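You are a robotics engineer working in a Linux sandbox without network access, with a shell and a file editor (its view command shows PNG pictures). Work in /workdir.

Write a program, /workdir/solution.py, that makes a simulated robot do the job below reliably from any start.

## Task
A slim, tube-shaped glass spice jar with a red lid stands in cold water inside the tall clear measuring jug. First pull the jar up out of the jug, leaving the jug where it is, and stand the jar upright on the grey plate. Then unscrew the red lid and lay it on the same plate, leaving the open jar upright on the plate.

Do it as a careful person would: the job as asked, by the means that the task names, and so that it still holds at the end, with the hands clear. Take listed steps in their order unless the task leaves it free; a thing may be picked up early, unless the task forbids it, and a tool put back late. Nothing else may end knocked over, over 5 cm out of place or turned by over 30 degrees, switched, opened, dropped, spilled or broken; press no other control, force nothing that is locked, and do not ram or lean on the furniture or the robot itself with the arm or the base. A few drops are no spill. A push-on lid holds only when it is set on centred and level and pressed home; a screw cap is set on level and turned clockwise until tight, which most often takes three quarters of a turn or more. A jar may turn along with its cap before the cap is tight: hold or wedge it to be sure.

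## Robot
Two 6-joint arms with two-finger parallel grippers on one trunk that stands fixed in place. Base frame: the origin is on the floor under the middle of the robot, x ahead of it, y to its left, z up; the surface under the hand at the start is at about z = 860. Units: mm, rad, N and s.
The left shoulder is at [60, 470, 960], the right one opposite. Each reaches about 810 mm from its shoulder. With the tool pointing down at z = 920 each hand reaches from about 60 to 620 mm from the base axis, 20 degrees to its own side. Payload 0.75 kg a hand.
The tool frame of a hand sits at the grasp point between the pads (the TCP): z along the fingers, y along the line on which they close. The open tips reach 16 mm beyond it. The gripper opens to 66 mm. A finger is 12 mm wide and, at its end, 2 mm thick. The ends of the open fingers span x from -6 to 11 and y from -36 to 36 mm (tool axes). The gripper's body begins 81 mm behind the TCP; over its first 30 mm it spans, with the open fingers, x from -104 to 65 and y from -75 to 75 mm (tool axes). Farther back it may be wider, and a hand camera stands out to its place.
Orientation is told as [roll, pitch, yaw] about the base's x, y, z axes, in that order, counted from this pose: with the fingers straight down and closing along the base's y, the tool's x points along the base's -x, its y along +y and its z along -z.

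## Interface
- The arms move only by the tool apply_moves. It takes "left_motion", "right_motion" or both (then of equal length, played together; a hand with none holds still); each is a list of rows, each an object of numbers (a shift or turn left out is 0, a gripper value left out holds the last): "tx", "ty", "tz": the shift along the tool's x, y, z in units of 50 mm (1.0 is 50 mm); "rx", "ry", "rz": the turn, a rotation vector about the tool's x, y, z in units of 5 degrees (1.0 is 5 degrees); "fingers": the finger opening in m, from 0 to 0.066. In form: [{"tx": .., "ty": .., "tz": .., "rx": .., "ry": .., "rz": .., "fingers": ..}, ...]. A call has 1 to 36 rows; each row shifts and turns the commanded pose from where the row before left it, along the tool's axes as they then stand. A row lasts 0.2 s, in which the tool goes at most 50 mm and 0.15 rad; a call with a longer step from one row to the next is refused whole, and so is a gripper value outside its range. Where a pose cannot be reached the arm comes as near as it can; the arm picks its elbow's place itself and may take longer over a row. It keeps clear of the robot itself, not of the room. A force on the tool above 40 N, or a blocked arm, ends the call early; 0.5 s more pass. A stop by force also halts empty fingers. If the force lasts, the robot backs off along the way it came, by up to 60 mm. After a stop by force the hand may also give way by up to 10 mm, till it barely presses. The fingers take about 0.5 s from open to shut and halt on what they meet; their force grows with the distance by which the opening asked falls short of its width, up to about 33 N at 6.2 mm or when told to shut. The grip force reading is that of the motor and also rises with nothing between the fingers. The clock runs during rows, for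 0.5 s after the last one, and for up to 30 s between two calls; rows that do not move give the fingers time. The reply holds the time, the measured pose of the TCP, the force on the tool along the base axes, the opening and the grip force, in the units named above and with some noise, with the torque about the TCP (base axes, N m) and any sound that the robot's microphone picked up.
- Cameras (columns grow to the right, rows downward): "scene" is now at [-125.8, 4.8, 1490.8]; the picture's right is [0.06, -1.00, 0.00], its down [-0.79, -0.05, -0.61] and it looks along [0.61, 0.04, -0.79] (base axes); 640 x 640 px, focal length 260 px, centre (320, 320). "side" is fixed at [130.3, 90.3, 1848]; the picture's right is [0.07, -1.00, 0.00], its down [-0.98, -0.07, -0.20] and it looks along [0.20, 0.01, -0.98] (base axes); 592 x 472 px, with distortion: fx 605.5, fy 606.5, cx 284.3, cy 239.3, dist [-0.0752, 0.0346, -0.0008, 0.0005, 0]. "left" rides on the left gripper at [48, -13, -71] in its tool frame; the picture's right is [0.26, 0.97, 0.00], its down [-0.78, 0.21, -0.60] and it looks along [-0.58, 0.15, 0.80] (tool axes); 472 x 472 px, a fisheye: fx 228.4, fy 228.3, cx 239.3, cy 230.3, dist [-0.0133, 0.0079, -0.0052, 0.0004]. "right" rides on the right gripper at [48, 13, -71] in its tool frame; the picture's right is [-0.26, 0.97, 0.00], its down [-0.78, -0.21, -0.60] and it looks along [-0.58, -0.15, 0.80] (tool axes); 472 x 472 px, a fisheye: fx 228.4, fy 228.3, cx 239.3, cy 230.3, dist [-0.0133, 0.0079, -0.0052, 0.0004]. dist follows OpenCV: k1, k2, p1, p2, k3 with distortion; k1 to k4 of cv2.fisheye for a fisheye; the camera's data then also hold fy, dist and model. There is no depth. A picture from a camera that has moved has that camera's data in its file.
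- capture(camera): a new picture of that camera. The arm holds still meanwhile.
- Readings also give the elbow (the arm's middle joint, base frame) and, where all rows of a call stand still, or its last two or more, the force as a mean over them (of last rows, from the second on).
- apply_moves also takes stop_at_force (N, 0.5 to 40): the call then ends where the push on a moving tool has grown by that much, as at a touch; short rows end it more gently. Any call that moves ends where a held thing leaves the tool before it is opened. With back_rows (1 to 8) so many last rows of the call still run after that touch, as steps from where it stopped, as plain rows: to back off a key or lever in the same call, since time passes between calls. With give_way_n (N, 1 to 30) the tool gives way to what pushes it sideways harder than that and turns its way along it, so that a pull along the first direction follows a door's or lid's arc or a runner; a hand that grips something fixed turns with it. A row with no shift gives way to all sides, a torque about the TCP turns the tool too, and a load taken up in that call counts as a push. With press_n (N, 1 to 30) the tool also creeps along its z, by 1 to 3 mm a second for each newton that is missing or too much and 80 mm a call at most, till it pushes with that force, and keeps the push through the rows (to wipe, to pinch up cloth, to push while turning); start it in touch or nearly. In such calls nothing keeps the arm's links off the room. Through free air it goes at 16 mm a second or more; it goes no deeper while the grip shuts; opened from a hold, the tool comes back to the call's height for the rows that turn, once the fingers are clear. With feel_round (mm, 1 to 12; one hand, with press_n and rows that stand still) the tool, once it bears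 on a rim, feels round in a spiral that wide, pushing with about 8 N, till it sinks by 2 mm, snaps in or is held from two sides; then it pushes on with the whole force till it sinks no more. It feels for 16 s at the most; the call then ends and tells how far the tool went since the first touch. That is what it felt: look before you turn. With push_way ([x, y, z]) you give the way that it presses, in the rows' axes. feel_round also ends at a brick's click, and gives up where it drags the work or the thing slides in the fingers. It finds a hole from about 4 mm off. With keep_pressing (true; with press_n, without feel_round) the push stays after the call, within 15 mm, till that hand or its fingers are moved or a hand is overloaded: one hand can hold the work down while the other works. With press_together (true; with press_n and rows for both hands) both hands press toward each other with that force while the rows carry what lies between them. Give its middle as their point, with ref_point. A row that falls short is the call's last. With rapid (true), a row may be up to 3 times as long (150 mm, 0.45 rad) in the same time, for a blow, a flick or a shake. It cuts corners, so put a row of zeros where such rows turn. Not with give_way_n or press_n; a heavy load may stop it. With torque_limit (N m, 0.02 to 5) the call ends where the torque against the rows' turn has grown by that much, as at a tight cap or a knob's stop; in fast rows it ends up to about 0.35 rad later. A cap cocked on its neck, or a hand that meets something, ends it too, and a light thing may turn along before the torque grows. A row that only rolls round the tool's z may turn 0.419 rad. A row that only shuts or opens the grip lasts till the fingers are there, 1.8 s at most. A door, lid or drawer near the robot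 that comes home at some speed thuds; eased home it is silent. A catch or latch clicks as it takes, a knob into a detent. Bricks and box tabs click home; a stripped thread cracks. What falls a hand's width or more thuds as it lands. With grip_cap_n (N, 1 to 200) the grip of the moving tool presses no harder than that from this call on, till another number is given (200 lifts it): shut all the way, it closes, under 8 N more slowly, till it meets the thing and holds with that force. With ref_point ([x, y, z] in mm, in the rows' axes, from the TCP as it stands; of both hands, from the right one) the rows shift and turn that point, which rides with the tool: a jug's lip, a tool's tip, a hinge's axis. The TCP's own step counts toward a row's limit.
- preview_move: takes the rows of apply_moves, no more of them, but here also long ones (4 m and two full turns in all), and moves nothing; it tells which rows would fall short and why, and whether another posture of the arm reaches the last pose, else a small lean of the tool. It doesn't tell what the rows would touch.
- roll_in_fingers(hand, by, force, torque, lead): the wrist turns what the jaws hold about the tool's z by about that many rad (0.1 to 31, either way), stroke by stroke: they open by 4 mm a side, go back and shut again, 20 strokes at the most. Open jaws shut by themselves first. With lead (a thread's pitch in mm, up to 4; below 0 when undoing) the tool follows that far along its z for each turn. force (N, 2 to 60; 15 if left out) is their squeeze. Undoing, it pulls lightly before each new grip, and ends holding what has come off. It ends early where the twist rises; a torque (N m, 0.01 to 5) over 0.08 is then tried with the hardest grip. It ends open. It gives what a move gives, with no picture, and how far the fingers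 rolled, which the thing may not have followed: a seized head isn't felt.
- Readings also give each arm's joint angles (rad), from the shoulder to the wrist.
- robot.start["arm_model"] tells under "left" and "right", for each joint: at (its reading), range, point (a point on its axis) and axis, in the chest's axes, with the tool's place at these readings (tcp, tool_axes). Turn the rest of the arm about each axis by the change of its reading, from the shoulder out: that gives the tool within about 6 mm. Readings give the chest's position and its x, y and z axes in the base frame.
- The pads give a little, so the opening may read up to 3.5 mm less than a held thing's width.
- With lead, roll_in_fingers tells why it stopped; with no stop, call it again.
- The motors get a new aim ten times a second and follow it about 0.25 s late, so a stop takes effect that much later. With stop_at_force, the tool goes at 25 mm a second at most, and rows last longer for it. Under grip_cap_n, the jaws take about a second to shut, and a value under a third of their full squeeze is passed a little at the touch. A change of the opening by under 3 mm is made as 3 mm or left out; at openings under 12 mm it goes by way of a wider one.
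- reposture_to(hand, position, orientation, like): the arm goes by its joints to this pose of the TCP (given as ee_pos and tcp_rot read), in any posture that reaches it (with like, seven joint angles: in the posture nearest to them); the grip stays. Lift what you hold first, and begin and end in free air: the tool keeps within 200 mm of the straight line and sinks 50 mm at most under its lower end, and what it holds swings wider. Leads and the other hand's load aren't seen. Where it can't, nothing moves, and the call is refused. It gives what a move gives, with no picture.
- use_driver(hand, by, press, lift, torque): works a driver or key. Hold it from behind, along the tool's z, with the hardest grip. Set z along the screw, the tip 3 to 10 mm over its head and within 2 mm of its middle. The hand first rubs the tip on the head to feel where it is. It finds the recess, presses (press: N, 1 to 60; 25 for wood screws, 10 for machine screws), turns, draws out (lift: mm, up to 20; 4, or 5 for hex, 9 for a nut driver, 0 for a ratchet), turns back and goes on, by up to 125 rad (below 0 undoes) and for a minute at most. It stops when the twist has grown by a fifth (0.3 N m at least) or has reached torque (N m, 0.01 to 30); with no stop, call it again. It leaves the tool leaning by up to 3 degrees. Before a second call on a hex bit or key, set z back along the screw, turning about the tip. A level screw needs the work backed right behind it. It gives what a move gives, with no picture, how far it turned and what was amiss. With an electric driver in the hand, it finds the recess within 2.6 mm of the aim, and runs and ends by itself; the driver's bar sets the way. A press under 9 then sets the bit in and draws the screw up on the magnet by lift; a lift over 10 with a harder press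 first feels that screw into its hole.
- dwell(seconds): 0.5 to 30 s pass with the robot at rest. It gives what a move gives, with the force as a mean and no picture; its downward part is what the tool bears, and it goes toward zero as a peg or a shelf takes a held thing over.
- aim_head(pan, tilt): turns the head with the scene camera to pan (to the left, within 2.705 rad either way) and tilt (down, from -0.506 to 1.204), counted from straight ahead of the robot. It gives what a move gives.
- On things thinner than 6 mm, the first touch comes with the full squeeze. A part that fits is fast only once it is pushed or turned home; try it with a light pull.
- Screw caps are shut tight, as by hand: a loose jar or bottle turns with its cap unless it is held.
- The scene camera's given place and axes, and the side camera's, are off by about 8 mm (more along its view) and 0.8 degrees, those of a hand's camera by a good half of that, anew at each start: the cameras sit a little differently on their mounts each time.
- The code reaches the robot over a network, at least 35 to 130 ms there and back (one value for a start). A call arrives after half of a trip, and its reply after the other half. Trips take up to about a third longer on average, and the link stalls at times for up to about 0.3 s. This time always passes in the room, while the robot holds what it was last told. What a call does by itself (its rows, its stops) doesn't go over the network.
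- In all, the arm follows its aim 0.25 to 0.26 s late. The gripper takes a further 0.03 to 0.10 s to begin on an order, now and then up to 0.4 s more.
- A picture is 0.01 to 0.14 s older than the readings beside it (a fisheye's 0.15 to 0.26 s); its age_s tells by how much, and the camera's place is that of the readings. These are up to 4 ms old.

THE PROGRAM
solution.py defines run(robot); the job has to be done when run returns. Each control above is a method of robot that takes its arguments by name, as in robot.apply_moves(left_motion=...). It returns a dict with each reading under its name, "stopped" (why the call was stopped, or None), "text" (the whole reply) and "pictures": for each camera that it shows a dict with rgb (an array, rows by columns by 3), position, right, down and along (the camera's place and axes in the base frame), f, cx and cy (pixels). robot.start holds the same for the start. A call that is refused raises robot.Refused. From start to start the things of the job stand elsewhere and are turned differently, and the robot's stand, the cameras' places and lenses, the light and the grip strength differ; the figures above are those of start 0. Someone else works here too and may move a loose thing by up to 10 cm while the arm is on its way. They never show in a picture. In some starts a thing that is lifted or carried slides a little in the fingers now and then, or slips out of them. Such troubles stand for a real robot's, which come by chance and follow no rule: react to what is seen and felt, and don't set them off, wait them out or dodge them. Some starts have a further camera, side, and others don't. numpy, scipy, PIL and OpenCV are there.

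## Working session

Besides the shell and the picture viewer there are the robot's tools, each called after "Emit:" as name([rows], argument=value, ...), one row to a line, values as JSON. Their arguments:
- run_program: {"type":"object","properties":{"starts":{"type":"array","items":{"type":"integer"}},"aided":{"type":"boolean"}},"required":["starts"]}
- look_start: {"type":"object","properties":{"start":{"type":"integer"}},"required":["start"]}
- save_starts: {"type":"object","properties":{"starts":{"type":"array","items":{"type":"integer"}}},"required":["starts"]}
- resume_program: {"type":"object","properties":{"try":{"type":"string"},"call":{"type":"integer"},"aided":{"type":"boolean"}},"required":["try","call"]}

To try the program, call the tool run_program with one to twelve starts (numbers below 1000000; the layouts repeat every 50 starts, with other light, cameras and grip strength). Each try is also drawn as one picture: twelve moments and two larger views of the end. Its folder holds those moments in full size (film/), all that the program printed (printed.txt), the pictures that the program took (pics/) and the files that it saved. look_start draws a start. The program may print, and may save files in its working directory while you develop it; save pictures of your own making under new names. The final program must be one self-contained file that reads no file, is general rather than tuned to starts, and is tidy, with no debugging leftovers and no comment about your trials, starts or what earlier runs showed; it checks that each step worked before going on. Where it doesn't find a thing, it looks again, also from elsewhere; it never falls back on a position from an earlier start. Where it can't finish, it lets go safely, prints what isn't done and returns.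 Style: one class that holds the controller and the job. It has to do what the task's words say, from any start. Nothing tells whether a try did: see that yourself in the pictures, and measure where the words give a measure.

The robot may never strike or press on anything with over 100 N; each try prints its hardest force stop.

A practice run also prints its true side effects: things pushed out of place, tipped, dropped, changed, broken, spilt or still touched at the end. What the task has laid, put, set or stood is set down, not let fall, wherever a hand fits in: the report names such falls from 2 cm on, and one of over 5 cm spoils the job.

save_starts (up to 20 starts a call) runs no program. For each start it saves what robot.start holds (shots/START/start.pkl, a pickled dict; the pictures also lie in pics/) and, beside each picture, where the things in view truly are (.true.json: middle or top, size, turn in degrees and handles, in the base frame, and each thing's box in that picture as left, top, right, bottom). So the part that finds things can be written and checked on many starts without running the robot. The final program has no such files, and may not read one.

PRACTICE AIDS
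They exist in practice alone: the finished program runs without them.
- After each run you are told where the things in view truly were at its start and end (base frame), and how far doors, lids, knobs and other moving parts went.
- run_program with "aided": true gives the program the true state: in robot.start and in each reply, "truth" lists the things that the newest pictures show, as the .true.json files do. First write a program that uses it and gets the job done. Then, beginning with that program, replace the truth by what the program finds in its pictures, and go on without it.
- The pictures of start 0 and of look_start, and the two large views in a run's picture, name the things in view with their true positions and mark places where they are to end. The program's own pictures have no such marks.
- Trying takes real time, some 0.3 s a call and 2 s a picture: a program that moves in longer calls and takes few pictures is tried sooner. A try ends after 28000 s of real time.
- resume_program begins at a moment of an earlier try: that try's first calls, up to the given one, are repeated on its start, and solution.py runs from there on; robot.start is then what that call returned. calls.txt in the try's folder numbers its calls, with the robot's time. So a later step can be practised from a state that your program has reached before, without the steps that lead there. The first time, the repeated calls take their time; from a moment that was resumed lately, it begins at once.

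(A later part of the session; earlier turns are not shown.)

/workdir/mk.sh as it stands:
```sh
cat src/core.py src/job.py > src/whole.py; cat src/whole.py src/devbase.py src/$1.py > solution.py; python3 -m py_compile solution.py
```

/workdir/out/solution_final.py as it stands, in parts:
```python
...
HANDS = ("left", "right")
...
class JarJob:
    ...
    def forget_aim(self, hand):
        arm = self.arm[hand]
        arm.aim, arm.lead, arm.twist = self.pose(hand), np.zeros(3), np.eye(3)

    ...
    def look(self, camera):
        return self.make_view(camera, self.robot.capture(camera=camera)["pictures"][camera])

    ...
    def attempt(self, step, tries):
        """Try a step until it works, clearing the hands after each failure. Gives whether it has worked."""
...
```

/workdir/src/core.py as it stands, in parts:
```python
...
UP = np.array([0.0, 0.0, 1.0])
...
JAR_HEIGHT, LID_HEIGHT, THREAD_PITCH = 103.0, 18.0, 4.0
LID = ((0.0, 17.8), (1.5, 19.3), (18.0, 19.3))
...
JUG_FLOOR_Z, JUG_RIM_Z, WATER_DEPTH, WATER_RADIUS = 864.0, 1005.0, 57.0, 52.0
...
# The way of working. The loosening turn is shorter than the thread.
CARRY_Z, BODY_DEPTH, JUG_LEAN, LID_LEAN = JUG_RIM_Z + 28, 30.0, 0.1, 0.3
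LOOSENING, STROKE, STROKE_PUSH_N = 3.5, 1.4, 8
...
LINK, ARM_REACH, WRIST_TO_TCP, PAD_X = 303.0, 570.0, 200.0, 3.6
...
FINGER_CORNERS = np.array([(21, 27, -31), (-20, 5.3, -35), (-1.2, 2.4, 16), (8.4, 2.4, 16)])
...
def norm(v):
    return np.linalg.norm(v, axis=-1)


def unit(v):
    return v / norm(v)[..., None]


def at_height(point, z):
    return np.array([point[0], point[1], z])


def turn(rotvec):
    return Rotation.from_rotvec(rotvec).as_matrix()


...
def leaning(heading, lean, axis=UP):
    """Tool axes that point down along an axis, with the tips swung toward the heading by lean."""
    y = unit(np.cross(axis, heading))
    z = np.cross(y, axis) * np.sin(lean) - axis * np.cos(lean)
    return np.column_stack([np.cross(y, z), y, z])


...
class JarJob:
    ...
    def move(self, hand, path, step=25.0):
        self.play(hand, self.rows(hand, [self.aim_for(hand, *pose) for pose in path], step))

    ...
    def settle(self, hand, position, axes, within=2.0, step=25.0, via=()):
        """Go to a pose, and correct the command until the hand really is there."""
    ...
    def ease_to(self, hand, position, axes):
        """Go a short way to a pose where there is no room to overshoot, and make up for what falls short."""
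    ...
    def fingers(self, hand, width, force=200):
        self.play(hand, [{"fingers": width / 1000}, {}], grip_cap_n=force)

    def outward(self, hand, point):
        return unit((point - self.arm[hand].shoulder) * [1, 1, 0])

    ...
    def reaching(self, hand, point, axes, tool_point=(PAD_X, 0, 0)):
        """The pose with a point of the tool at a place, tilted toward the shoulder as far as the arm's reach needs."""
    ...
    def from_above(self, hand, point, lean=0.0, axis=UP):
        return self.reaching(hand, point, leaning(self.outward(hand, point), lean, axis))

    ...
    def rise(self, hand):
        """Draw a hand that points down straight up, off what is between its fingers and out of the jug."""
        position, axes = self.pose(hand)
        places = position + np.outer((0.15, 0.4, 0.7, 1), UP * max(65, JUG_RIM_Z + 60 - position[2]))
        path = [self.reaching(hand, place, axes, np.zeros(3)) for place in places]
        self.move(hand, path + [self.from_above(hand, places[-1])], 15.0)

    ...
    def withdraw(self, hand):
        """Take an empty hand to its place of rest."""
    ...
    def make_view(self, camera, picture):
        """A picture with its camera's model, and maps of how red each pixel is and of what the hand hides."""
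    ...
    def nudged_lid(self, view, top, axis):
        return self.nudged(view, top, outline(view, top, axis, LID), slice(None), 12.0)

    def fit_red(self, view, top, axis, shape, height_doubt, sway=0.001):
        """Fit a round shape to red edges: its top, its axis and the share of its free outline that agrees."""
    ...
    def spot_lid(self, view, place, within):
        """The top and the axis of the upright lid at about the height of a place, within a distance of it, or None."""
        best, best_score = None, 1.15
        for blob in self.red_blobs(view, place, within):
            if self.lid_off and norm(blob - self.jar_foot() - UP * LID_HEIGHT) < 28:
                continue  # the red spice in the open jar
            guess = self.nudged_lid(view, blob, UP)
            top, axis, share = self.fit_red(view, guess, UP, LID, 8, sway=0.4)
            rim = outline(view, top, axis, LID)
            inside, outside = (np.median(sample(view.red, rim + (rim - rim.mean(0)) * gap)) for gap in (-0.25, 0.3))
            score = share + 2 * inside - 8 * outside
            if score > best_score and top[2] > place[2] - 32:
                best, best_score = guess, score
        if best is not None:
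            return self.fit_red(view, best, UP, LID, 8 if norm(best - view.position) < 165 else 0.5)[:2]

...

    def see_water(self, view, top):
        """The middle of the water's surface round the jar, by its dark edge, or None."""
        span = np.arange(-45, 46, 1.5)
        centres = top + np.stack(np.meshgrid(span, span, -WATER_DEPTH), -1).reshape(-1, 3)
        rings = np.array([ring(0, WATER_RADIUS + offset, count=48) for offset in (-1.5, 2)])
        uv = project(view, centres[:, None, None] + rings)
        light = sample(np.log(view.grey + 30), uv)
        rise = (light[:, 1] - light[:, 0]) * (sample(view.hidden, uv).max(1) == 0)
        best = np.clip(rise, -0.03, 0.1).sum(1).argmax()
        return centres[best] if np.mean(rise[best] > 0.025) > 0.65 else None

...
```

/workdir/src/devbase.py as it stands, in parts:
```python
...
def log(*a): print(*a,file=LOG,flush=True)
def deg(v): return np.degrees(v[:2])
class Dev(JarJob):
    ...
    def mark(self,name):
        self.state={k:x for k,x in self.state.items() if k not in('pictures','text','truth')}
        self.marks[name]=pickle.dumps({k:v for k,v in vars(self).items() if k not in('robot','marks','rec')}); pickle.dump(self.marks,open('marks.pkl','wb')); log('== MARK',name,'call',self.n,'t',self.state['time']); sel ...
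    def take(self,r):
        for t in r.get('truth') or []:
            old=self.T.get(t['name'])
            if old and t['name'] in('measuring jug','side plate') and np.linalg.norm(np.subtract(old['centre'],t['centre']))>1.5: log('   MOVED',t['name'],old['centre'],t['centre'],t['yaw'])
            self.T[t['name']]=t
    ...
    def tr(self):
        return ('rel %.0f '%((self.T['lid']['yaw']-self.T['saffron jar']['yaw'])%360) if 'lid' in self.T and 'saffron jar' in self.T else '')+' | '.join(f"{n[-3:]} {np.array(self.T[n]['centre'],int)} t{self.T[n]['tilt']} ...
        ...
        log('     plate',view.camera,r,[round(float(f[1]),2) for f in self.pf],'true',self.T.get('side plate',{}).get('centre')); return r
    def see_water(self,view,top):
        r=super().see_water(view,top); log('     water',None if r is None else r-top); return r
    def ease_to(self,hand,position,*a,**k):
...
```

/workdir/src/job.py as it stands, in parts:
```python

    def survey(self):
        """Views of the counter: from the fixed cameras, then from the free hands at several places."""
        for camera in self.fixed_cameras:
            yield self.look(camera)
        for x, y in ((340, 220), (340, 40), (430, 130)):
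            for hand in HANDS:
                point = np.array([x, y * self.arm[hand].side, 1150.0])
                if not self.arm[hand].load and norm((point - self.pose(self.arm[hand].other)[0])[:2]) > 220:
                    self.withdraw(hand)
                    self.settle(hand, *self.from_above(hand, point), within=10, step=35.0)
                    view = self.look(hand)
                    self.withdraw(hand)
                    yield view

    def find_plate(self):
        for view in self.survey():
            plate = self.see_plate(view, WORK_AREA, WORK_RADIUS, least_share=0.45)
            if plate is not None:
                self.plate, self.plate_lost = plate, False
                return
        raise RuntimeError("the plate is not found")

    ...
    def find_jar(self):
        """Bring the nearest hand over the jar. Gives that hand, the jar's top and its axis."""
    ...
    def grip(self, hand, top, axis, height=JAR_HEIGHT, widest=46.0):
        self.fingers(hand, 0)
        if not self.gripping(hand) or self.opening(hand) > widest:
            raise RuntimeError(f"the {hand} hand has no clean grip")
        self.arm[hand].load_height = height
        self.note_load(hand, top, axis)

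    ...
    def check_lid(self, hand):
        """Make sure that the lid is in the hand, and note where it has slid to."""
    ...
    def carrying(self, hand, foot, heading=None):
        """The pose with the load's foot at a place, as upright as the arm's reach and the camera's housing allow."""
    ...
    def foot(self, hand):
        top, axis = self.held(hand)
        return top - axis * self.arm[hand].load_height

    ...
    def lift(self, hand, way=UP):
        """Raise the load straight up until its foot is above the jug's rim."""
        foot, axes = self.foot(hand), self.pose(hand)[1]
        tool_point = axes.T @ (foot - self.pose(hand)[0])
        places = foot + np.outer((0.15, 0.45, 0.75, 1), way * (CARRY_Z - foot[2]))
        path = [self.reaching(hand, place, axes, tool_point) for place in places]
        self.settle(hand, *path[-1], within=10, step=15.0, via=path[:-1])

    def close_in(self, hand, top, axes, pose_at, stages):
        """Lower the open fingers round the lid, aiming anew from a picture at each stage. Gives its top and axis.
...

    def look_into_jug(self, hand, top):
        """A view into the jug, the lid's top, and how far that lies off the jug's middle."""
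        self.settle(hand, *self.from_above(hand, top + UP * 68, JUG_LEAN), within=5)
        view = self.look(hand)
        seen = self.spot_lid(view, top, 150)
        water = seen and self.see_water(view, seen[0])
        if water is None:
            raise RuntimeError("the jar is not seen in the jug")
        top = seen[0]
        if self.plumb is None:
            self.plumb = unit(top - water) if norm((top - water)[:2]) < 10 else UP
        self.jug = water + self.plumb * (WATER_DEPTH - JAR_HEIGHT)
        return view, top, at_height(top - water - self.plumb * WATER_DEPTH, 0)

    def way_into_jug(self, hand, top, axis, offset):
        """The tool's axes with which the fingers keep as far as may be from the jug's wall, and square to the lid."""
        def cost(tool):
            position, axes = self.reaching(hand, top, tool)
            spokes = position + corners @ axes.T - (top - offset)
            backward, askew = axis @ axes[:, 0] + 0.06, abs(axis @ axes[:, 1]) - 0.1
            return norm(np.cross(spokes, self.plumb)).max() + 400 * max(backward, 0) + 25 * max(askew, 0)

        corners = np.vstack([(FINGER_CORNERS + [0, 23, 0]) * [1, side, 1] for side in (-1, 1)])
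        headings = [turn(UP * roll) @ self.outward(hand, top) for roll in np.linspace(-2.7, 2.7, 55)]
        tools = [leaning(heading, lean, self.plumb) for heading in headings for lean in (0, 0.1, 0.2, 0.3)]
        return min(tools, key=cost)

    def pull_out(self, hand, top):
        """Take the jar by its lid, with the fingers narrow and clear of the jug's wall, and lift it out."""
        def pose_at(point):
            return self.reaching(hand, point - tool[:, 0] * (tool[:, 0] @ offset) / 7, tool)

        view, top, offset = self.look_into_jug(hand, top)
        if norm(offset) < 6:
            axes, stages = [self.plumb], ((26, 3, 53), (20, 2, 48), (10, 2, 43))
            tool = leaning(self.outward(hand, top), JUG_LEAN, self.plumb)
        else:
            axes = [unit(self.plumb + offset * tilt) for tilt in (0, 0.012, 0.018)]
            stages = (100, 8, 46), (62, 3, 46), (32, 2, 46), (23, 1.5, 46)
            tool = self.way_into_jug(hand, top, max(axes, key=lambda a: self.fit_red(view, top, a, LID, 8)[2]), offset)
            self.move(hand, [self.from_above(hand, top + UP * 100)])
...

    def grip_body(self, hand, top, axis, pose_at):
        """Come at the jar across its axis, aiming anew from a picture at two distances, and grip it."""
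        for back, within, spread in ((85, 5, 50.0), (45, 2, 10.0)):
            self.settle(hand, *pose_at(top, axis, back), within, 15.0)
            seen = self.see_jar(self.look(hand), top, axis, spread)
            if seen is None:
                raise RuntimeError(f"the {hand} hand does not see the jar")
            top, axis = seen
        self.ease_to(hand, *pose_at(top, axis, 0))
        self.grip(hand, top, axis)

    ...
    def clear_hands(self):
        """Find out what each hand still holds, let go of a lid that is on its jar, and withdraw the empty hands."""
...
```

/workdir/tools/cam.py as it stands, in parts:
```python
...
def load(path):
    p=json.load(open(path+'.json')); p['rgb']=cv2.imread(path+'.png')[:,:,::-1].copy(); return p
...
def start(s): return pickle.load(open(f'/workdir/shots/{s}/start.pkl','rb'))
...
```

View /workdir/out/m.png

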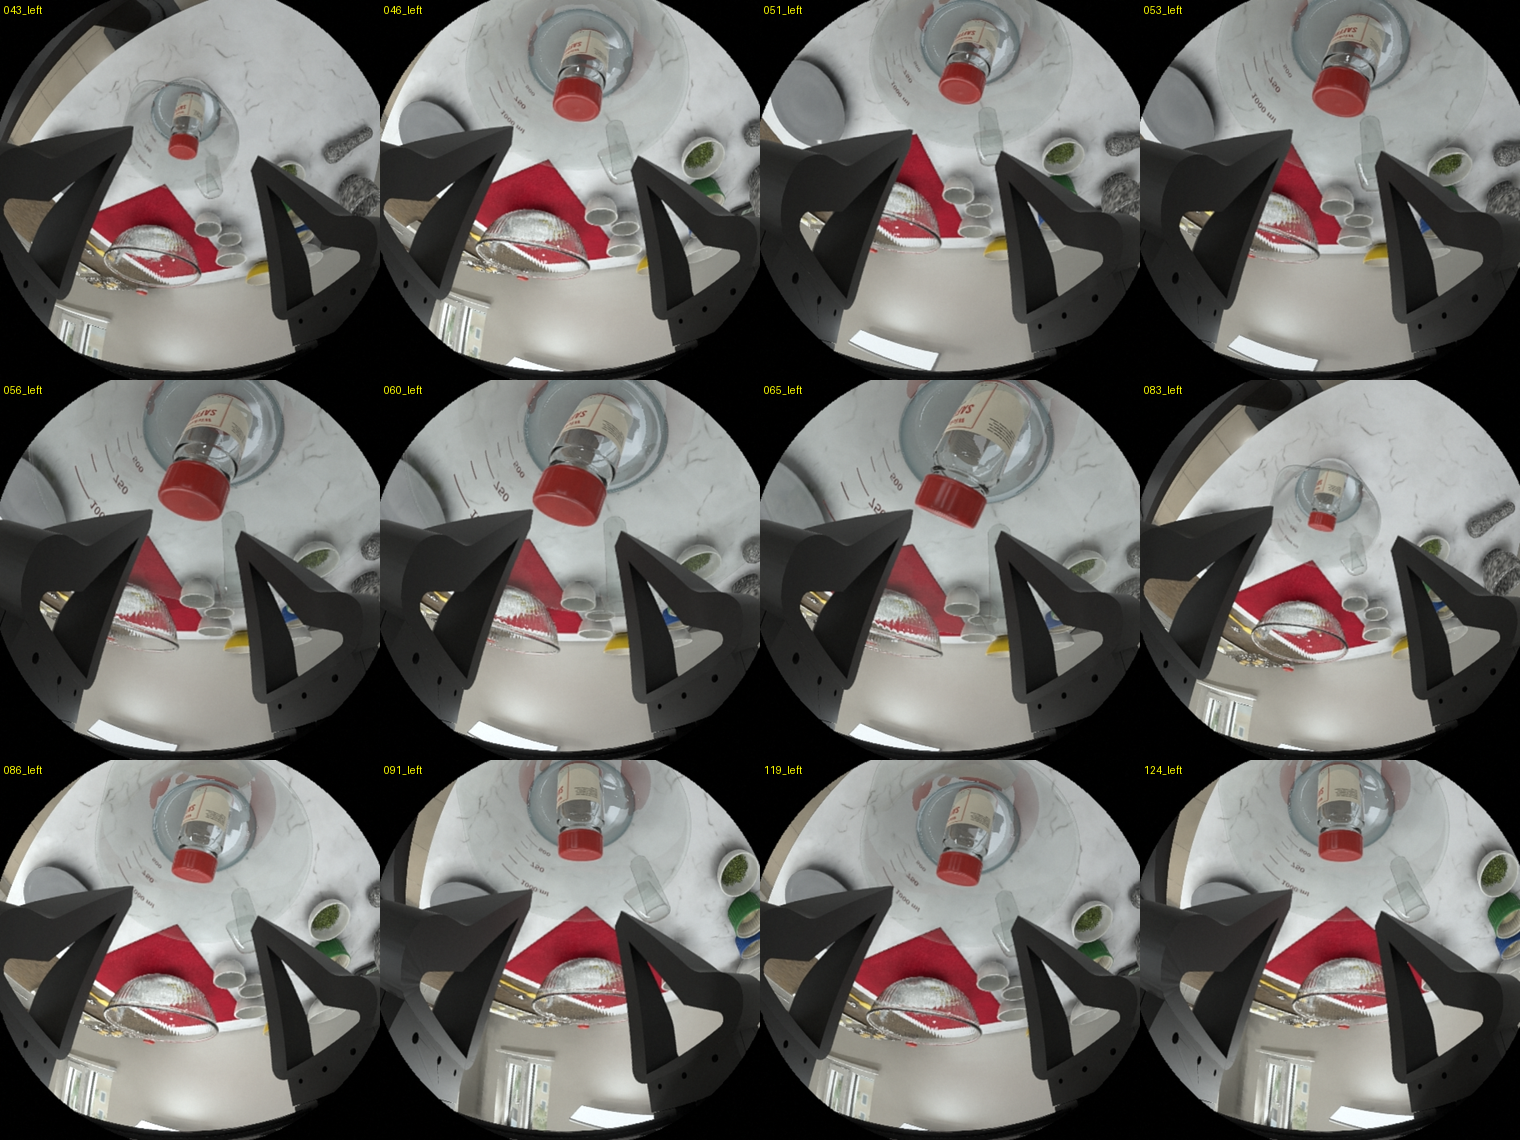

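```bash
cd /workdir && cp out/solution_final.py out/solution_v13_passed.py && sh mk.sh full && cat src/exp15.py | head -40; cat tools/brief.sh; grep -A12 '"measuring jug"' start0/pics/000_scene*.json 2>/dev/null | head -5; python3 - <<'E'
import json,glob
f=sorted(glob.glob('/workdir/shots/0/pics/*scene*.true.json'))[0]
for t in json.load(open(f)) if isinstance(json.load(open(f)),list) else json.load(open(f))['things']:
    if t['name'] in('measuring jug','saffron jar','lid'): print(t)
E
```

```text
def make_state(j,ang,kind):
    hand,top,_=j.find(j.spot_lid,967.); _,top,_=j.look_into_jug(hand,top); c=top.copy()
    h=turn(UP*np.clip(ang,-2.7,2.7))@j.outward(hand,top)
    def pp(point,lean): return j.reaching(hand,point-h*14*lean,leaning(h,lean,j.plumb))
    log('angle',np.degrees(ang),kind)
    j.fingers(hand,45); top,_=j.close_in(hand,top,[UP],lambda p:pp(p,.05),[(55,3,45),(28,2,45)]); j.ease_to(hand,*pp(top+UP*6,.05)); j.fingers(hand,0)
    if kind=='lean':
        g=c-h*10; j.move(hand,[pp(top+UP*18,.1),pp(g+UP*18,.1),pp(g+UP*5,.1)],5.); j.fingers(hand,45); j.fingers(hand,0,4)
        j.move(hand,[pp(c+h*35+UP*9,.2)],4.)
    else:
        g=c+h*kind; j.move(hand,[pp(top+UP*18,.05),pp(g+UP*18,.05),pp(g+UP*5,.05)],5.)
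    j.fingers(hand,45); j.rise(hand); j.fingers(hand,66); j.withdraw(hand); j.look('scene')
def run(robot):
    j=Dev(robot)
    for hand in HANDS: j.make_view(hand,robot.start["pictures"][hand])
    j.clear_hands()
    rng=np.random.default_rng(int(abs(robot.start['right_ee_pos'][0]*100)))
    j.mark('make')
    try: make_state(j,rng.uniform(1.3,np.pi)*rng.choice([-1,1]),[28,28,20,12][rng.integers(4)])
    except Unfinished as e: log('MAKE FAIL',e); j.clear_hands()
    log('MADE',j.tr(),j.T['measuring jug']['centre'],j.T['measuring jug']['yaw'])
    j.attempt(j.stand_jar,3); j.look('scene'); log('END',j.tr(),j.T['measuring jug']['centre'],j.T['measuring jug']['yaw'])
    j.mark('end')
for d in runs/$1_start*; do echo "== $d $(tail -1 $d/log.txt | cut -c1-60) | $(tail -1 $d/printed.txt | cut -c1-100)"; grep -h "UNFIN\|STOP\|KEY\|MOVED" $d/log.txt | cut -c1-${2:-200}; done
{'name': 'saffron jar', 'centre': [381.0, 200.0, 914.0], 'size': [43.0, 43.0, 100.0], 'yaw': -90.0, 'tilt': 0, 'foot_top_z': [864.0, 964.0], 'box': [254, 293, 270, 308]}
{'name': 'lid', 'centre': [381.0, 200.0, 958.0], 'size': [39.0, 39.0, 18.0], 'yaw': -90.0, 'tilt': 0, 'foot_top_z': [949.0, 967.0], 'box': [253, 284, 267, 298]}
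{'name': 'measuring jug', 'centre': [396.0, 200.0, 932.0], 'size': [173.0, 120.0, 145.0], 'yaw': 0.0, 'tilt': 0, 'foot_top_z': [860.0, 1005.0], 'handles': [[476.0, 200.0, 940.0]], 'box': [234, 260, 281, 324]}
```

Emit:
run_program(starts=[45], aided=true)

```text
start 45: the program ran to its end; ended at 314 s after 211 calls; force stops 0; side effects: none; picture: runs/078_start45/film.png
truly, at the start (base frame, mm): saffron jar middle [440.0, 125.0, 914.0], turned -90.0 degrees; side plate middle [427.0, -177.0, 870.0], turned -64.0 degrees; lid middle [440.0, 125.0, 958.0], turned -90.0 degrees; measuring jug middle [455.0, 125.0, 932.0], turned 0.0 degrees; utensil drawer middle [513.0, 110.0, 742.0], slid to 0.0 (shut 0.0, open 340.0); dish of chopped pistachios middle [650.0, 250.0, 875.0], turned -90.0 degrees
truly, at the end (base frame, mm): saffron jar middle [443.0, -169.0, 916.0], turned -142.0 degrees; side plate middle [425.0, -176.0, 870.0], turned -66.0 degrees; lid middle [400.0, -213.0, 875.0], turned -147.0 degrees; measuring jug middle [455.0, 125.0, 932.0], turned 0.0 degrees; pestle middle [630.0, 425.0, 879.0], turned -82.0 degrees
truly, parts that move: utensil drawer slides from 0 (shut) to 340 (open) mm: 0 at the start, 0 to 0 on the way, 0 at the end; linen drawer slides from 0 (shut) to 340 (open) mm: 0 at the start, 0 to 0 on the way, 0 at the end
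Done: the open jar and its lid are on the plate.
```

```bash
cd /workdir && cat > src/exp22.py <<'E'
def run(robot):
    j=Dev(robot,('078_start45','loosen_lid')); j.state.update(robot.start)
    j.stood=False; j.worker=j.holder=None; j.T={}; j.take(robot.start)
    for h in HANDS: j.arm[h].load=None; j.forget_aim(h)
    j.attempt(j.stand_jar,4); j.look('scene'); log('END',j.tr(),j.T['measuring jug']['centre'])
E
sh mk.sh exp22
```

```text
(no output)
```

Emit:
resume_program(try="077_start45", call=32, aided=true)

```text
start 45: the program ran to its end; ended at 257 s after 132 calls; force stops 1, the hardest at 40 N; side effects: saffron jar tipped; picture: runs/079_start45/film.png
truly, at the start (base frame, mm): saffron jar middle [440.0, 125.0, 914.0], turned -90.0 degrees; side plate middle [427.0, -177.0, 870.0], turned -64.0 degrees; lid middle [440.0, 125.0, 958.0], turned -90.0 degrees; measuring jug middle [455.0, 125.0, 932.0], turned 0.0 degrees; utensil drawer middle [513.0, 110.0, 742.0], slid to 0.0 (shut 0.0, open 340.0); dish of chopped pistachios middle [650.0, 250.0, 875.0], turned -90.0 degrees
truly, at the end (base frame, mm): saffron jar middle [445.0, 110.0, 911.0], turned -47.0 degrees; side plate middle [427.0, -177.0, 870.0], turned -64.0 degrees; measuring jug middle [461.0, 110.0, 932.0], turned 0.0 degrees; lid middle [472.0, 91.0, 942.0], turned -47.0 degrees
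truly, parts that move: utensil drawer slides from 0 (shut) to 340 (open) mm: 0 at the start, 0 to 0 on the way, 0 at the end
Trouble in stand_jar: the lid is not where it was
Trouble in stand_jar: stopped in row 8 (left hand): the force on the tool passed its limit at 40 N (the readings are from after the stop); the commanded pose is now the measured one
Trouble in stand_jar: the left arm is held up
Trouble in stand_jar: the jar is not found
```

```bash
cd /workdir && grep -v "plate " runs/079_start45/log.txt | cut -c1-210 | head -120
```

```text
== MARK stand_jar call 76 t 48.0
  look #0 scene rel 0 lid [468 110 954] t30 y-76 | jar [450 124 915] t30 y-76
  look #1 scene rel 0 lid [468 110 954] t30 y-76 | jar [450 124 915] t30 y-76
     red scene [609.5 139.3 832.9] [57.  -1.6] -> [610.8 136.4 834.1] [57.  -1.5] 0.57
     red scene [464.9 113.  967.7] [0. 0.] -> [490.7 114.3 947.5] [ 25.4 -14.2] 1.00
     red scene [ 713.  -242.5  966.3] [0. 0.] -> [ 718.6 -243.4  965.3] [-6.3  7.2] 0.55
     red scene [464.9 113.  967.7] [0. 0.] -> [471.6 113.7 967.6] [ 0. -0.] 0.50
   settle l [ 418.2  160.  1077. ] [-3.3  2.8  3.6] lead [ 3.3 -2.8 -3.6]
  look #2 left rel 0 lid [468 110 954] t30 y-76 | jar [450 124 915] t30 y-76
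     red left [485.  107.8 905.7] [-32.3  47.2] -> [483.2 107.  909. ] [-32.4  47.3] 0.52
     red left [465.6 113.9 966. ] [0. 0.] -> [475.9 106.3 956.5] [ 21.6 -17.8] 1.00
     red left [465.6 113.9 966. ] [0. 0.] -> [465.7 114.8 965.6] [ 0. -0.] 0.37
   settle l [ 468.3  112.5 1034.3] [ 1.5 -0.2 -0.9] lead [ 1.9 -2.7 -2.7]
  look #3 left rel 0 lid [468 110 954] t30 y-76 | jar [450 124 915] t30 y-76
     red left [466.7 111.9 965.6] [0. 0.] -> [472.7 107.1 959.9] [ 20.5 -19.1] 0.95
     red left [466.7 111.9 965.6] [0. 0.] -> [470.7 109.2 955.5] [0. 0.] 0.62
     water [-27.  15. -57.]
     red left [470.7 109.2 955.5] [ 0.  -1.5] -> [470.8 109.  955.4] [ 0.  -1.5] 0.58
     red left [470.7 109.2 955.5] [ 17.4 -10.1] -> [473.1 107.8 956.5] [ 17.4 -10.1] 0.78
     red left [470.7 109.2 955.5] [ 24.3 -13.5] -> [473.4 108.3 959.4] [ 24.3 -13.5] 0.80
   settle l [ 470.3  106.8 1055.4] [-0.7  0.6 -1.5] lead [ 2.5 -3.3 -1.2]
  look #4 left rel 0 lid [468 110 954] t30 y-76 | jar [450 124 915] t30 y-76
     red left [470.9 110.1 955.5] [ 0.  -1.5] -> [470.9 109.5 955.1] [-0.  -1.5] 0.67
     red left [473.4 107.8 956.7] [ 17.4 -10.1] -> [474.  108.1 956.7] [ 17.4 -10.1] 0.90
     red left [474.3 107.7 957.1] [ 24.3 -13.5] -> [474.  108.1 959.6] [ 24.3 -13.5] 0.95
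   settle l [ 473.5  106.6 1021.4] [ 0.1 -0.5  1.4] lead [ 2.4 -2.8 -2.6]
  look #5 left rel 0 lid [468 110 954] t30 y-76 | jar [450 124 915] t30 y-76
     red left [469.7 109.7 957.3] [ 0.  -1.5] -> [469.3 109.4 957.8] [ 0.  -1.5] 0.58
     red left [471.3 108.5 958.2] [ 17.4 -10.1] -> [472.8 107.9 956.4] [ 17.4 -10.1] 0.72
     red left [472.2 108.3 958.6] [ 24.3 -13.5] -> [472.8 108.  959.6] [ 24.3 -13.5] 0.82
   settle l [472.3 107.4 991.4] [ 0.5 -0.3  2.3] [-0.4  0.   0. ] lead [ 2.4 -2.5 -4.9]
  look #6 left rel 0 lid [463 101 952] t32 y-50 | jar [445 117 915] t32 y-50
     red left [465.4 100.2 956.1] [ 0.  -1.5] -> [464.8  99.4 955.4] [ 0.  -1.5] 0.40
     red left [466.8  99.  957.3] [ 17.4 -10.1] -> [468.4  97.6 955.6] [ 17.4 -10.1] 0.53
     red left [467.6  98.9 957.8] [ 24.3 -13.5] -> [468.7  97.5 955.2] [ 24.3 -13.5] 0.75
   MOVED measuring jug [454.0, 124.0, 932.0] [455.0, 118.0, 933.0] 4.0
   MOVED measuring jug [455.0, 118.0, 933.0] [457.0, 116.0, 934.0] 3.0
   settle l [468.2  96.8 987. ] [1.3 3.1 1.3] [ 1.2 -0.9  0.5] lead [-0.1 -4.6 -6.6]
  look #7 left rel 0 lid [468  96 952] t36 y-40 | jar [446 111 916] t36 y-40
     red left [470.6  94.2 957. ] [ 0.  -1.5] -> [471.1  93.6 955.8] [ 0.  -1.5] 0.33
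     red left [472.   93.  958.3] [ 17.4 -10.1] -> [473.4  92.6 954.6] [ 17.4 -10.1] 0.47
     red left [472.   93.  958.3] [ 24.3 -13.5] -> [474.3  92.1 954.9] [ 24.4 -13.5] 0.58
   MOVED measuring jug [457.0, 116.0, 934.0] [460.0, 110.0, 933.0] 3.0
   settle l [473.9  91.5 986.8] [0.2 0.4 0.2] lead [-0.3 -5.  -6.9]
  look #8 left rel 0 lid [471  91 942] t47 y-41 | jar [444 109 912] t47 y-41
     red left [466.7  92.3 950. ] [ 0.  -1.5] -> [469.2  91.5 944.3] [-0.  -1.5] 0.25
     red left [475.1  87.1 956.3] [ 17.4 -10.1] -> [477.1  87.1 945.5] [ 17.4 -10.1] 0.35
     red left [474.9  86.1 956.4] [ 24.3 -13.5] -> [478.7  86.5 945.3] [ 24.4 -13.5] 0.43
UNFINISHED stand_jar RuntimeError('the lid is not where it was') close_in < pull_out < fetch_jar < stand_jar < f
   rise left 79.4 [473.5  92.  986.1] z [ 15.3  -5.3 -55. ] F [1.0, 0.2, 5.8] T [-0.17, -0.04, 0.02] op 45.8 0.1 rel 0 lid [471  90 942] t47 y-41 | jar [444 109 912] t47 y-41
   MOVED measuring jug [460.0, 109.0, 933.0] [461.0, 110.0, 932.0] 1.0
== MARK stand_jar_again call 102 t 88.3
  look #9 scene rel 0 lid [471  91 942] t46 y-44 | jar [445 109 911] t46 y-44
  look #10 scene rel 0 lid [471  91 942] t46 y-44 | jar [445 109 911] t46 y-44
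     red scene [618.3 114.6 810.1] [55.9 -7.5] -> [617.5 114.3 808.7] [55.6 -7.4] 0.52
     red scene [450.9  92.9 961.5] [0. 0.] -> [450.3 100.7 958.9] [22.3 29. ] 0.45
  look #11 side rel 0 lid [471  91 942] t46 y-44 | jar [445 109 911] t46 y-44
     red side [485.1   8.  885.5] [17.2 54.7] -> [485.9   8.5 885.7] [17.2 54.6] 0.30
     red side [ 639.5 -119.5  960.6] [  4.2 -55.7] -> [ 640.2 -124.4  959.2] [  4.3 -55.6] 0.47
     red side [ 706.1 -375.4  827.2] [ 18.8 -51.1] -> [ 704.4 -380.3  827.6] [ 17.3 -51.9] 0.68
     red side [486.1 101.7 971.7] [0. 0.] -> [478.5 103.7 970.7] [-35.7  13.3] 0.35
     red side [641.9 -95.  971.4] [0. 0.] -> [635.7 -73.5 983.5] [-15.1   1.7] 0.37
   settle l [ 342.7  217.6 1150. ] [-3.8 -1.6 -2.7] lead [ 3.4 -3.4 -4.2]
  look #12 left rel 0 lid [471  91 942] t46 y-44 | jar [445 109 911] t46 y-44
     red left [493.1  78.5 907.8] [-42.3  38.4] -> [491.1  81.3 911.7] [-42.4  38.5] 0.58
     red left [569.1   9.4 913.2] [ 42.  -38.8] -> [567.1  10.4 914.5] [ 42.  -38.8] 0.63
     red left [459.8 105.2 961.9] [0. 0.] -> [494.9  76.8 924.9] [ 33.9 -26.4] 0.93
   settle r [ 342.7 -217.6 1150. ] [-0.5  1.7  3. ] lead [ 0.5 -1.7 -3. ]
  look #13 right rel 0 lid [471  91 942] t46 y-44 | jar [445 109 911] t46 y-44
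     red right [518.3 147.  880.6] [37.7 43.2] -> [515.9 148.2 881.4] [37.7 43.2] 0.76
     red right [ 531.8 -331.9  872. ] [-56.2 -11. ] -> [ 531.5 -330.3  872.4] [-56.2 -11. ] 0.68
     red right [458.   53.2 966.9] [0. 0.] -> [454.1  53.5 964.8] [-20.4   6.5] 0.93
     red right [ 719.1 -280.   975.7] [0. 0.] -> [ 719.1 -280.   975.7] [0. 0.] 0.00
     red right [458.   53.2 966.9] [0. 0.] -> [456.9  54.7 966.9] [-0.  0.] 0.93
   settle l [ 387.3  127.5 1092.2] [0.3 0.3 0.1] lead [ 3.1 -3.7 -4.3]
  look #14 left rel 0 lid [471  91 942] t46 y-44 | jar [445 109 911] t46 y-44
     red left [493.8  88.6 902.3] [-40.4  40.5] -> [490.6  88.4 903.3] [-40.4  40.4] 0.58
     red left [459.5  99.2 963.2] [0. 0.] -> [488.8  83.1 933.6] [ 30.7 -22.5] 1.00
   settle l [ 341.8   37.3 1151.5] [-0.5 -0.2 -1.6] lead [ 3.6 -3.5 -2.6]
  look #15 left rel 0 lid [471  91 942] t46 y-44 | jar [445 109 911] t46 y-44
     red left [508.8 102.1 899. ] [-14.4  55.2] -> [517.1 104.  891.7] [-14.5  55.3] 0.42
     red left [469.   89.  971.5] [0. 0.] -> [489.4  87.  936.5] [ 32.  -23.6] 1.00
     red left [469.   89.  971.5] [0. 0.] -> [471.6  89.4 971.5] [-0. -0.] 0.35
   settle l [ 407.8  148.4 1092.2] [ 1.7 -0.6  1.2] lead [ 2.  -2.9 -3.8]
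  look #16 left rel 0 lid [471  91 942] t46 y-44 | jar [445 109 911] t46 y-44
     red left [485.1  86.6 905.7] [-39.   41.9] -> [487.1  86.7 902.1] [-38.9  41.7] 0.60
     red left [461.  101.4 963.3] [0. 0.] -> [486.4  82.8 935.1] [ 32.2 -23.3] 1.00
     red left [461.  101.4 963.3] [0. 0.] -> [459.6 100.3 963.2] [-0. -0.] 0.33
   settle l [ 462.1   97.9 1032. ] [ 0.4  0.4 -1.7] lead [ 1.6 -3.3 -2.1]
  look #17 left rel 0 lid [471  91 942] t46 y-44 | jar [445 109 911] t46 y-44
     red left [462.3  97.9 960.6] [0. 0.] -> [479.5  86.1 944.3] [ 33.3 -24.1] 1.00
     red left [528.4  32.1 967.2] [0. 0.] -> [524.   42.8 975.1] [17.2 25. ] 0.33
     red left [462.3  97.9 960.6] [0. 0.] -> [471.7  91.5 942.6] [0. 0.] 0.35
     water [-15.  24. -57.]
     red left [471.7  91.5 942.6] [ 0.  -1.5] -> [479.4  86.2 939.9] [-0.  -1.5] 0.42
     red left [471.7  91.5 942.6] [  9.7 -16. ] -> [477.7  86.6 942.1] [  9.7 -16. ] 0.43
     red left [471.7  91.5 942.6] [ 13.8 -22. ] -> [478.9  85.  938. ] [ 13.8 -22. ] 0.60
   settle l [ 471.6   89.  1042.7] [-0.4  0.5  1.4] lead [ 1.9 -3.8 -3.5]
  look #18 left rel 0 lid [471  91 942] t46 y-44 | jar [445 109 911] t46 y-44
     red left [476.   88.1 945. ] [ 0.  -1.5] -> [471.9  91.  941.6] [-0.  -1.5] 0.33
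     red left [476.8  86.2 945.9] [  9.7 -16. ] -> [477.6  85.8 939.2] [  9.7 -16. ] 0.58
     red left [477.5  85.6 946.3] [ 13.8 -22. ] -> [478.3  84.3 938.4] [ 13.8 -22. ] 0.63
   STOP 130 stopped in row 8 (left hand): the force on the tool passed its limit at 40 N (the readings are from after the stop); the commanded pose is now the measured one
UNFINISHED stand_jar RuntimeError('stopped in row 8 (left hand): the force on the tool passed its limit at 40 N (the readings are from after the stop); the commanded pose is now the measured one') play < play <
   rise left 133.4 [ 482.4   82.7 1021.3] z [ 12.1 -13.9 -54.3] F [-6.3, 4.5, -3.5] T [-0.15, -0.38, 0.04] op 45.8 0.0 rel 0 lid [472  91 942] t47 y-45 | jar [445 109 911] t47 y-45
== MARK stand_jar_again call 136 t 142.2
  look #19 scene rel 0 lid [472  91 942] t46 y-45 | jar [445 109 911] t46 y-45
  look #20 scene rel 0 lid [472  91 942] t46 y-45 | jar [445 109 911] t46 y-45
     red scene [619.7 115.7 808.6] [56. -7.] -> [619.1 114.4 805.6] [55.5 -6.8] 0.48
     red scene [450.7  92.8 961.5] [0. 0.] -> [471.9  96.5 950.5] [37.  -2.1] 0.68
  look #21 side rel 0 lid [472  91 942] t46 y-45 | jar [445 109 911] t46 y-45
     red side [482.2 -46.4 844.2] [13.  55.2] -> [482.  -51.7 841.6] [12.9 54.3] 0.32
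     red side [ 672.2 -265.   860.9] [ -6.6 -56.7] -> [ 674.5 -271.1  857.5] [ -6.5 -56.6] 0.40
     red side [ 705.2 -375.4  828.7] [ 17.8 -51.8] -> [ 704.3 -369.5  830.6] [ 18.  -51.3] 0.65
     red side [486.3 101.7 971.7] [0. 0.] -> [479.2 104.5 970.9] [-33.3  14.7] 0.33
     red side [642.5 -92.8 972.3] [0. 0.] -> [ 644.8 -101.8  967.8] [-0.5 12.2] 0.55
   settle l [ 342.7  217.6 1150. ] [-0.7  1.6  8. ] [-0.1  0.7  0.4] lead [ 0.8 -2.3 -8.4]
  look #22 left rel 0 lid [472  91 942] t46 y-45 | jar [445 109 911] t46 y-45
     red left [493.9  77.  906.2] [-47.5  31.8] -> [491.7  77.3 908.7] [-47.5  31.8] 0.63
     red left [578.9  19.  911.3] [ 46.9 -32.6] -> [572.5  23.6 917.7] [ 47.  -32.6] 0.65
```

```bash
cd /workdir && python3 - <<'E'
import re
c=open('src/core.py').read(); j=open('src/job.py').read()
print(repr(c[-120:]), repr(j[:60]))
def rep(s,a,b):
    assert s.count(a)==1,(s.count(a),a); return s.replace(a,b)
c=rep(c,'''            if score > best_score and top[2] > place[2] - 32:
''','''            if score > best_score and top[2] > place[2] - 32 - 60 * (1 - axis[2]):
''')
c=rep(c,'''    def see_water(self, view, top):
        """The middle of the water's surface round the jar, by its dark edge, or None."""
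        span = np.arange(-45, 46, 1.5)
        centres = top + np.stack(np.meshgrid(span, span, -WATER_DEPTH), -1).reshape(-1, 3)
''','''    def see_water(self, view, top, depth):
        """The middle of the water's surface at a depth under the lid's top, by its dark edge, or None."""
        span = np.arange(-45, 46, 1.5)
        centres = top + np.stack(np.meshgrid(span, span, -depth), -1).reshape(-1, 3)
''')
a=j.index('    def look_into_jug'); b=j.index('    def grip_body')
j=j[:a]+'''    def look_into_jug(self, hand, top):
        """The lid's top, the jar's axis, and how far the top lies off the jug's middle."""
        self.settle(hand, *self.from_above(hand, top + UP * 68, JUG_LEAN), within=5)
        view = self.look(hand)
        seen = self.spot_lid(view, top, 150)
        if seen is None:
            raise RuntimeError("the jar is not seen in the jug")
        top, axis, share = self.fit_red(view, self.nudged_lid(view, *seen), UP, LID, 8, sway=0.4)
        if share < 0.7 or axis[2] > 0.97:
            top, axis = seen
        depth = WATER_DEPTH - max(JAR_HEIGHT * (1 - axis[2]) - 18 * norm(axis[:2]), 0)
        water = self.see_water(view, top, depth)
        if water is None:
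            raise RuntimeError("the water round the jar is not seen")
        if self.plumb is None:
            self.plumb = unit(top - water) if norm((top - water)[:2]) < 10 else UP
        self.jug = water + self.plumb * (WATER_DEPTH - JAR_HEIGHT)
        return top, axis, at_height(top - water - self.plumb * depth, 0)

    def pinching(self, hand, top, axis, offset, tool):
        """The pose with the fingertips on the lid's sides, drawn toward the jug's middle."""
        inward = tool[:, 0] * (tool[:, 0] @ offset) / 5.5
        return self.reaching(hand, top - self.plumb * PINCH_DEPTH * axis[2] - inward, tool, (PAD_X, 0, 16))

    def way_into_jug(self, hand, top, axis, offset):
        """The tool's axes with which the fingers keep as far as may be from the jug's wall, and square to the lid."""
        def cost(tool):
            position, axes = self.pinching(hand, top, axis, offset, tool)
            spokes = position + corners @ axes.T - (top - offset)
            backward, askew = axis @ axes[:, 0] + 0.06, abs(axis @ axes[:, 1]) - 0.1
            return norm(np.cross(spokes, self.plumb)).max() + 400 * max(backward, 0) + 25 * max(askew, 0)

        corners = np.vstack([(FINGER_CORNERS + [0, 23, 0]) * [1, side, 1] for side in (-1, 1)])
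        headings = [turn(UP * roll) @ self.outward(hand, top) for roll in np.linspace(-2.7, 2.7, 55)]
        tools = [leaning(heading, lean, self.plumb) for heading in headings for lean in (0, 0.1, 0.2, 0.3)]
        return min(tools, key=cost)

    def pull_out(self, hand, top):
        """Take the jar by its lid, with the fingers narrow and clear of the jug's wall, and lift it out."""
        def pose_at(top):
            return self.pinching(hand, top, axis, offset, tool)

        top, axis, offset = self.look_into_jug(hand, top)
        if norm(offset) < 6:
            axes, stages = [self.plumb], ((23, 3, 53), (17, 2, 48), (7, 2, 43))
            tool = leaning(self.outward(hand, top), JUG_LEAN, self.plumb)
        else:
            axes = [self.plumb, axis] + [unit(self.plumb + offset * tilt) for tilt in (0.008, 0.017, 0.027)]
            stages = (97, 8, 46), (59, 3, 46), (29, 2, 46), (20, 1.5, 46)
            tool = self.way_into_jug(hand, top, axis, offset)
            self.move(hand, [self.from_above(hand, top + UP * 100)])
        top, axis = self.close_in(hand, top, axes, pose_at, stages)
        self.ease_to(hand, *pose_at(top))
        self.grip(hand, top, axis, widest=40.5)
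        self.check_lid(hand)
        top, axis = self.arm[hand].load
        if (top - [PAD_X, 0, 16]) @ axis < 8.5:
            self.arm[hand].load = None
            raise RuntimeError("the fingers have too little of the lid")
        self.lift(hand, unit(self.plumb - offset / 200))
        self.move(hand, [self.carrying(hand, self.foot(hand))])
        self.check_lid(hand)

'''+j[b:]
c=rep(c,'CARRY_Z, BODY_DEPTH, JUG_LEAN, LID_LEAN = JUG_RIM_Z + 28, 30.0, 0.1, 0.3','CARRY_Z, PINCH_DEPTH, BODY_DEPTH, JUG_LEAN, LID_LEAN = JUG_RIM_Z + 28, 13.0, 30.0, 0.1, 0.3')
if (c+j).count('\n\n\n    def survey'):
    if j.startswith('\n\n'): j=j[1:]
    elif c.endswith('\n\n'): c=c[:-1]
print((c+j).count('\n\n\n    def '))
open('src/core.py','w').write(c); open('src/job.py','w').write(j)
d=open('src/devbase.py').read()
d=rep(d,'''    def see_water(self,view,top):
        r=super().see_water(view,top)''','''    def way_into_jug(self,hand,top,axis,offset):
        r=super().way_into_jug(hand,top,axis,offset); p,R=self.pinching(hand,top,axis,offset,r)
        log('   WAY offset',offset,'axis',deg(axis),'tool x',deg(r[:,0]),'z',deg(R[:,2]),'axis in tool',deg(R.T@axis)); return r
    def see_water(self,view,top,*a):
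        r=super().see_water(view,top,*a)''')
open('src/devbase.py','w').write(d)
E
cat > src/exp23.py <<'E'
def make_state(j,ang,hard):
    j.find_plate(); hand,top,_=j.find_jar(); top,_,_=j.look_into_jug(hand,top)
    h=turn(UP*ang)@j.outward(hand,top); tool=leaning(j.outward(hand,top),JUG_LEAN,j.plumb)
    pp=lambda p:j.reaching(hand,p,tool,(PAD_X,0,16))
    log('angle',np.degrees(ang),hard)
    if hard:
        top,_=j.close_in(hand,top,[j.plumb],lambda p:pp(p-j.plumb*13),((23,3,53),(17,2,48),(7,2,43))); j.ease_to(hand,*pp(top-j.plumb*11)); j.fingers(hand,0)
        g=top-h*hard; j.move(hand,[pp(top+UP*2),pp(g+UP*2),pp(g-UP*10)],5.); j.fingers(hand,44); j.move(hand,[pp(g+UP*25)],5.); top=g
    else:
        top,_=j.close_in(hand,top,[j.plumb],lambda p:pp(p-j.plumb*13),((35,3,53),))
    j.fingers(hand,0); j.settle(hand,*pp(top-h*29+UP*18)); j.move(hand,[pp(top-h*29-UP*9)],5.)
    j.move(hand,[pp(top+h*(22+hard/2)-UP*9)],4.)
    j.move(hand,[pp(top+UP*20)],5.); j.rise(hand); j.fingers(hand,66); j.withdraw(hand); j.look('scene')
def run(robot):
    j=Dev(robot)
    for hand in HANDS: j.make_view(hand,robot.start["pictures"][hand])
    j.clear_hands()
    rng=np.random.default_rng(int(abs(robot.start['right_ee_pos'][0]*100)))
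    j.mark('make')
    try: make_state(j,rng.uniform(-np.pi,np.pi),[0,0,8][rng.integers(3)])
    except RuntimeError as e: log('MAKE FAIL',e); j.clear_hands()
    J=lambda:(j.T['measuring jug']['centre'],j.T['measuring jug']['yaw'])
    log('MADE',j.tr(),*J())
    ok=j.attempt(j.stand_jar,4); j.look('scene'); log('END',ok,j.tr(),*J())
    j.mark('end')
E
sh mk.sh exp23; cat > tools/lean.sh <<'E'
for d in runs/$1_start*; do echo "== $d"; grep -h "^angle\|MADE\|MAKE\|WAY\|UNFIN\|STOP\|^END" $d/log.txt | cut -c1-${2:-150}; done
E
```

```text
'fit[1], default=(None, 0))\n        return centre - UP * (PLATE_RIM_Z - PLATE_FLOOR_Z) if share > least_share else None\n\n' '\n    def survey(self):\n        """Views of the counter: from'
0
```

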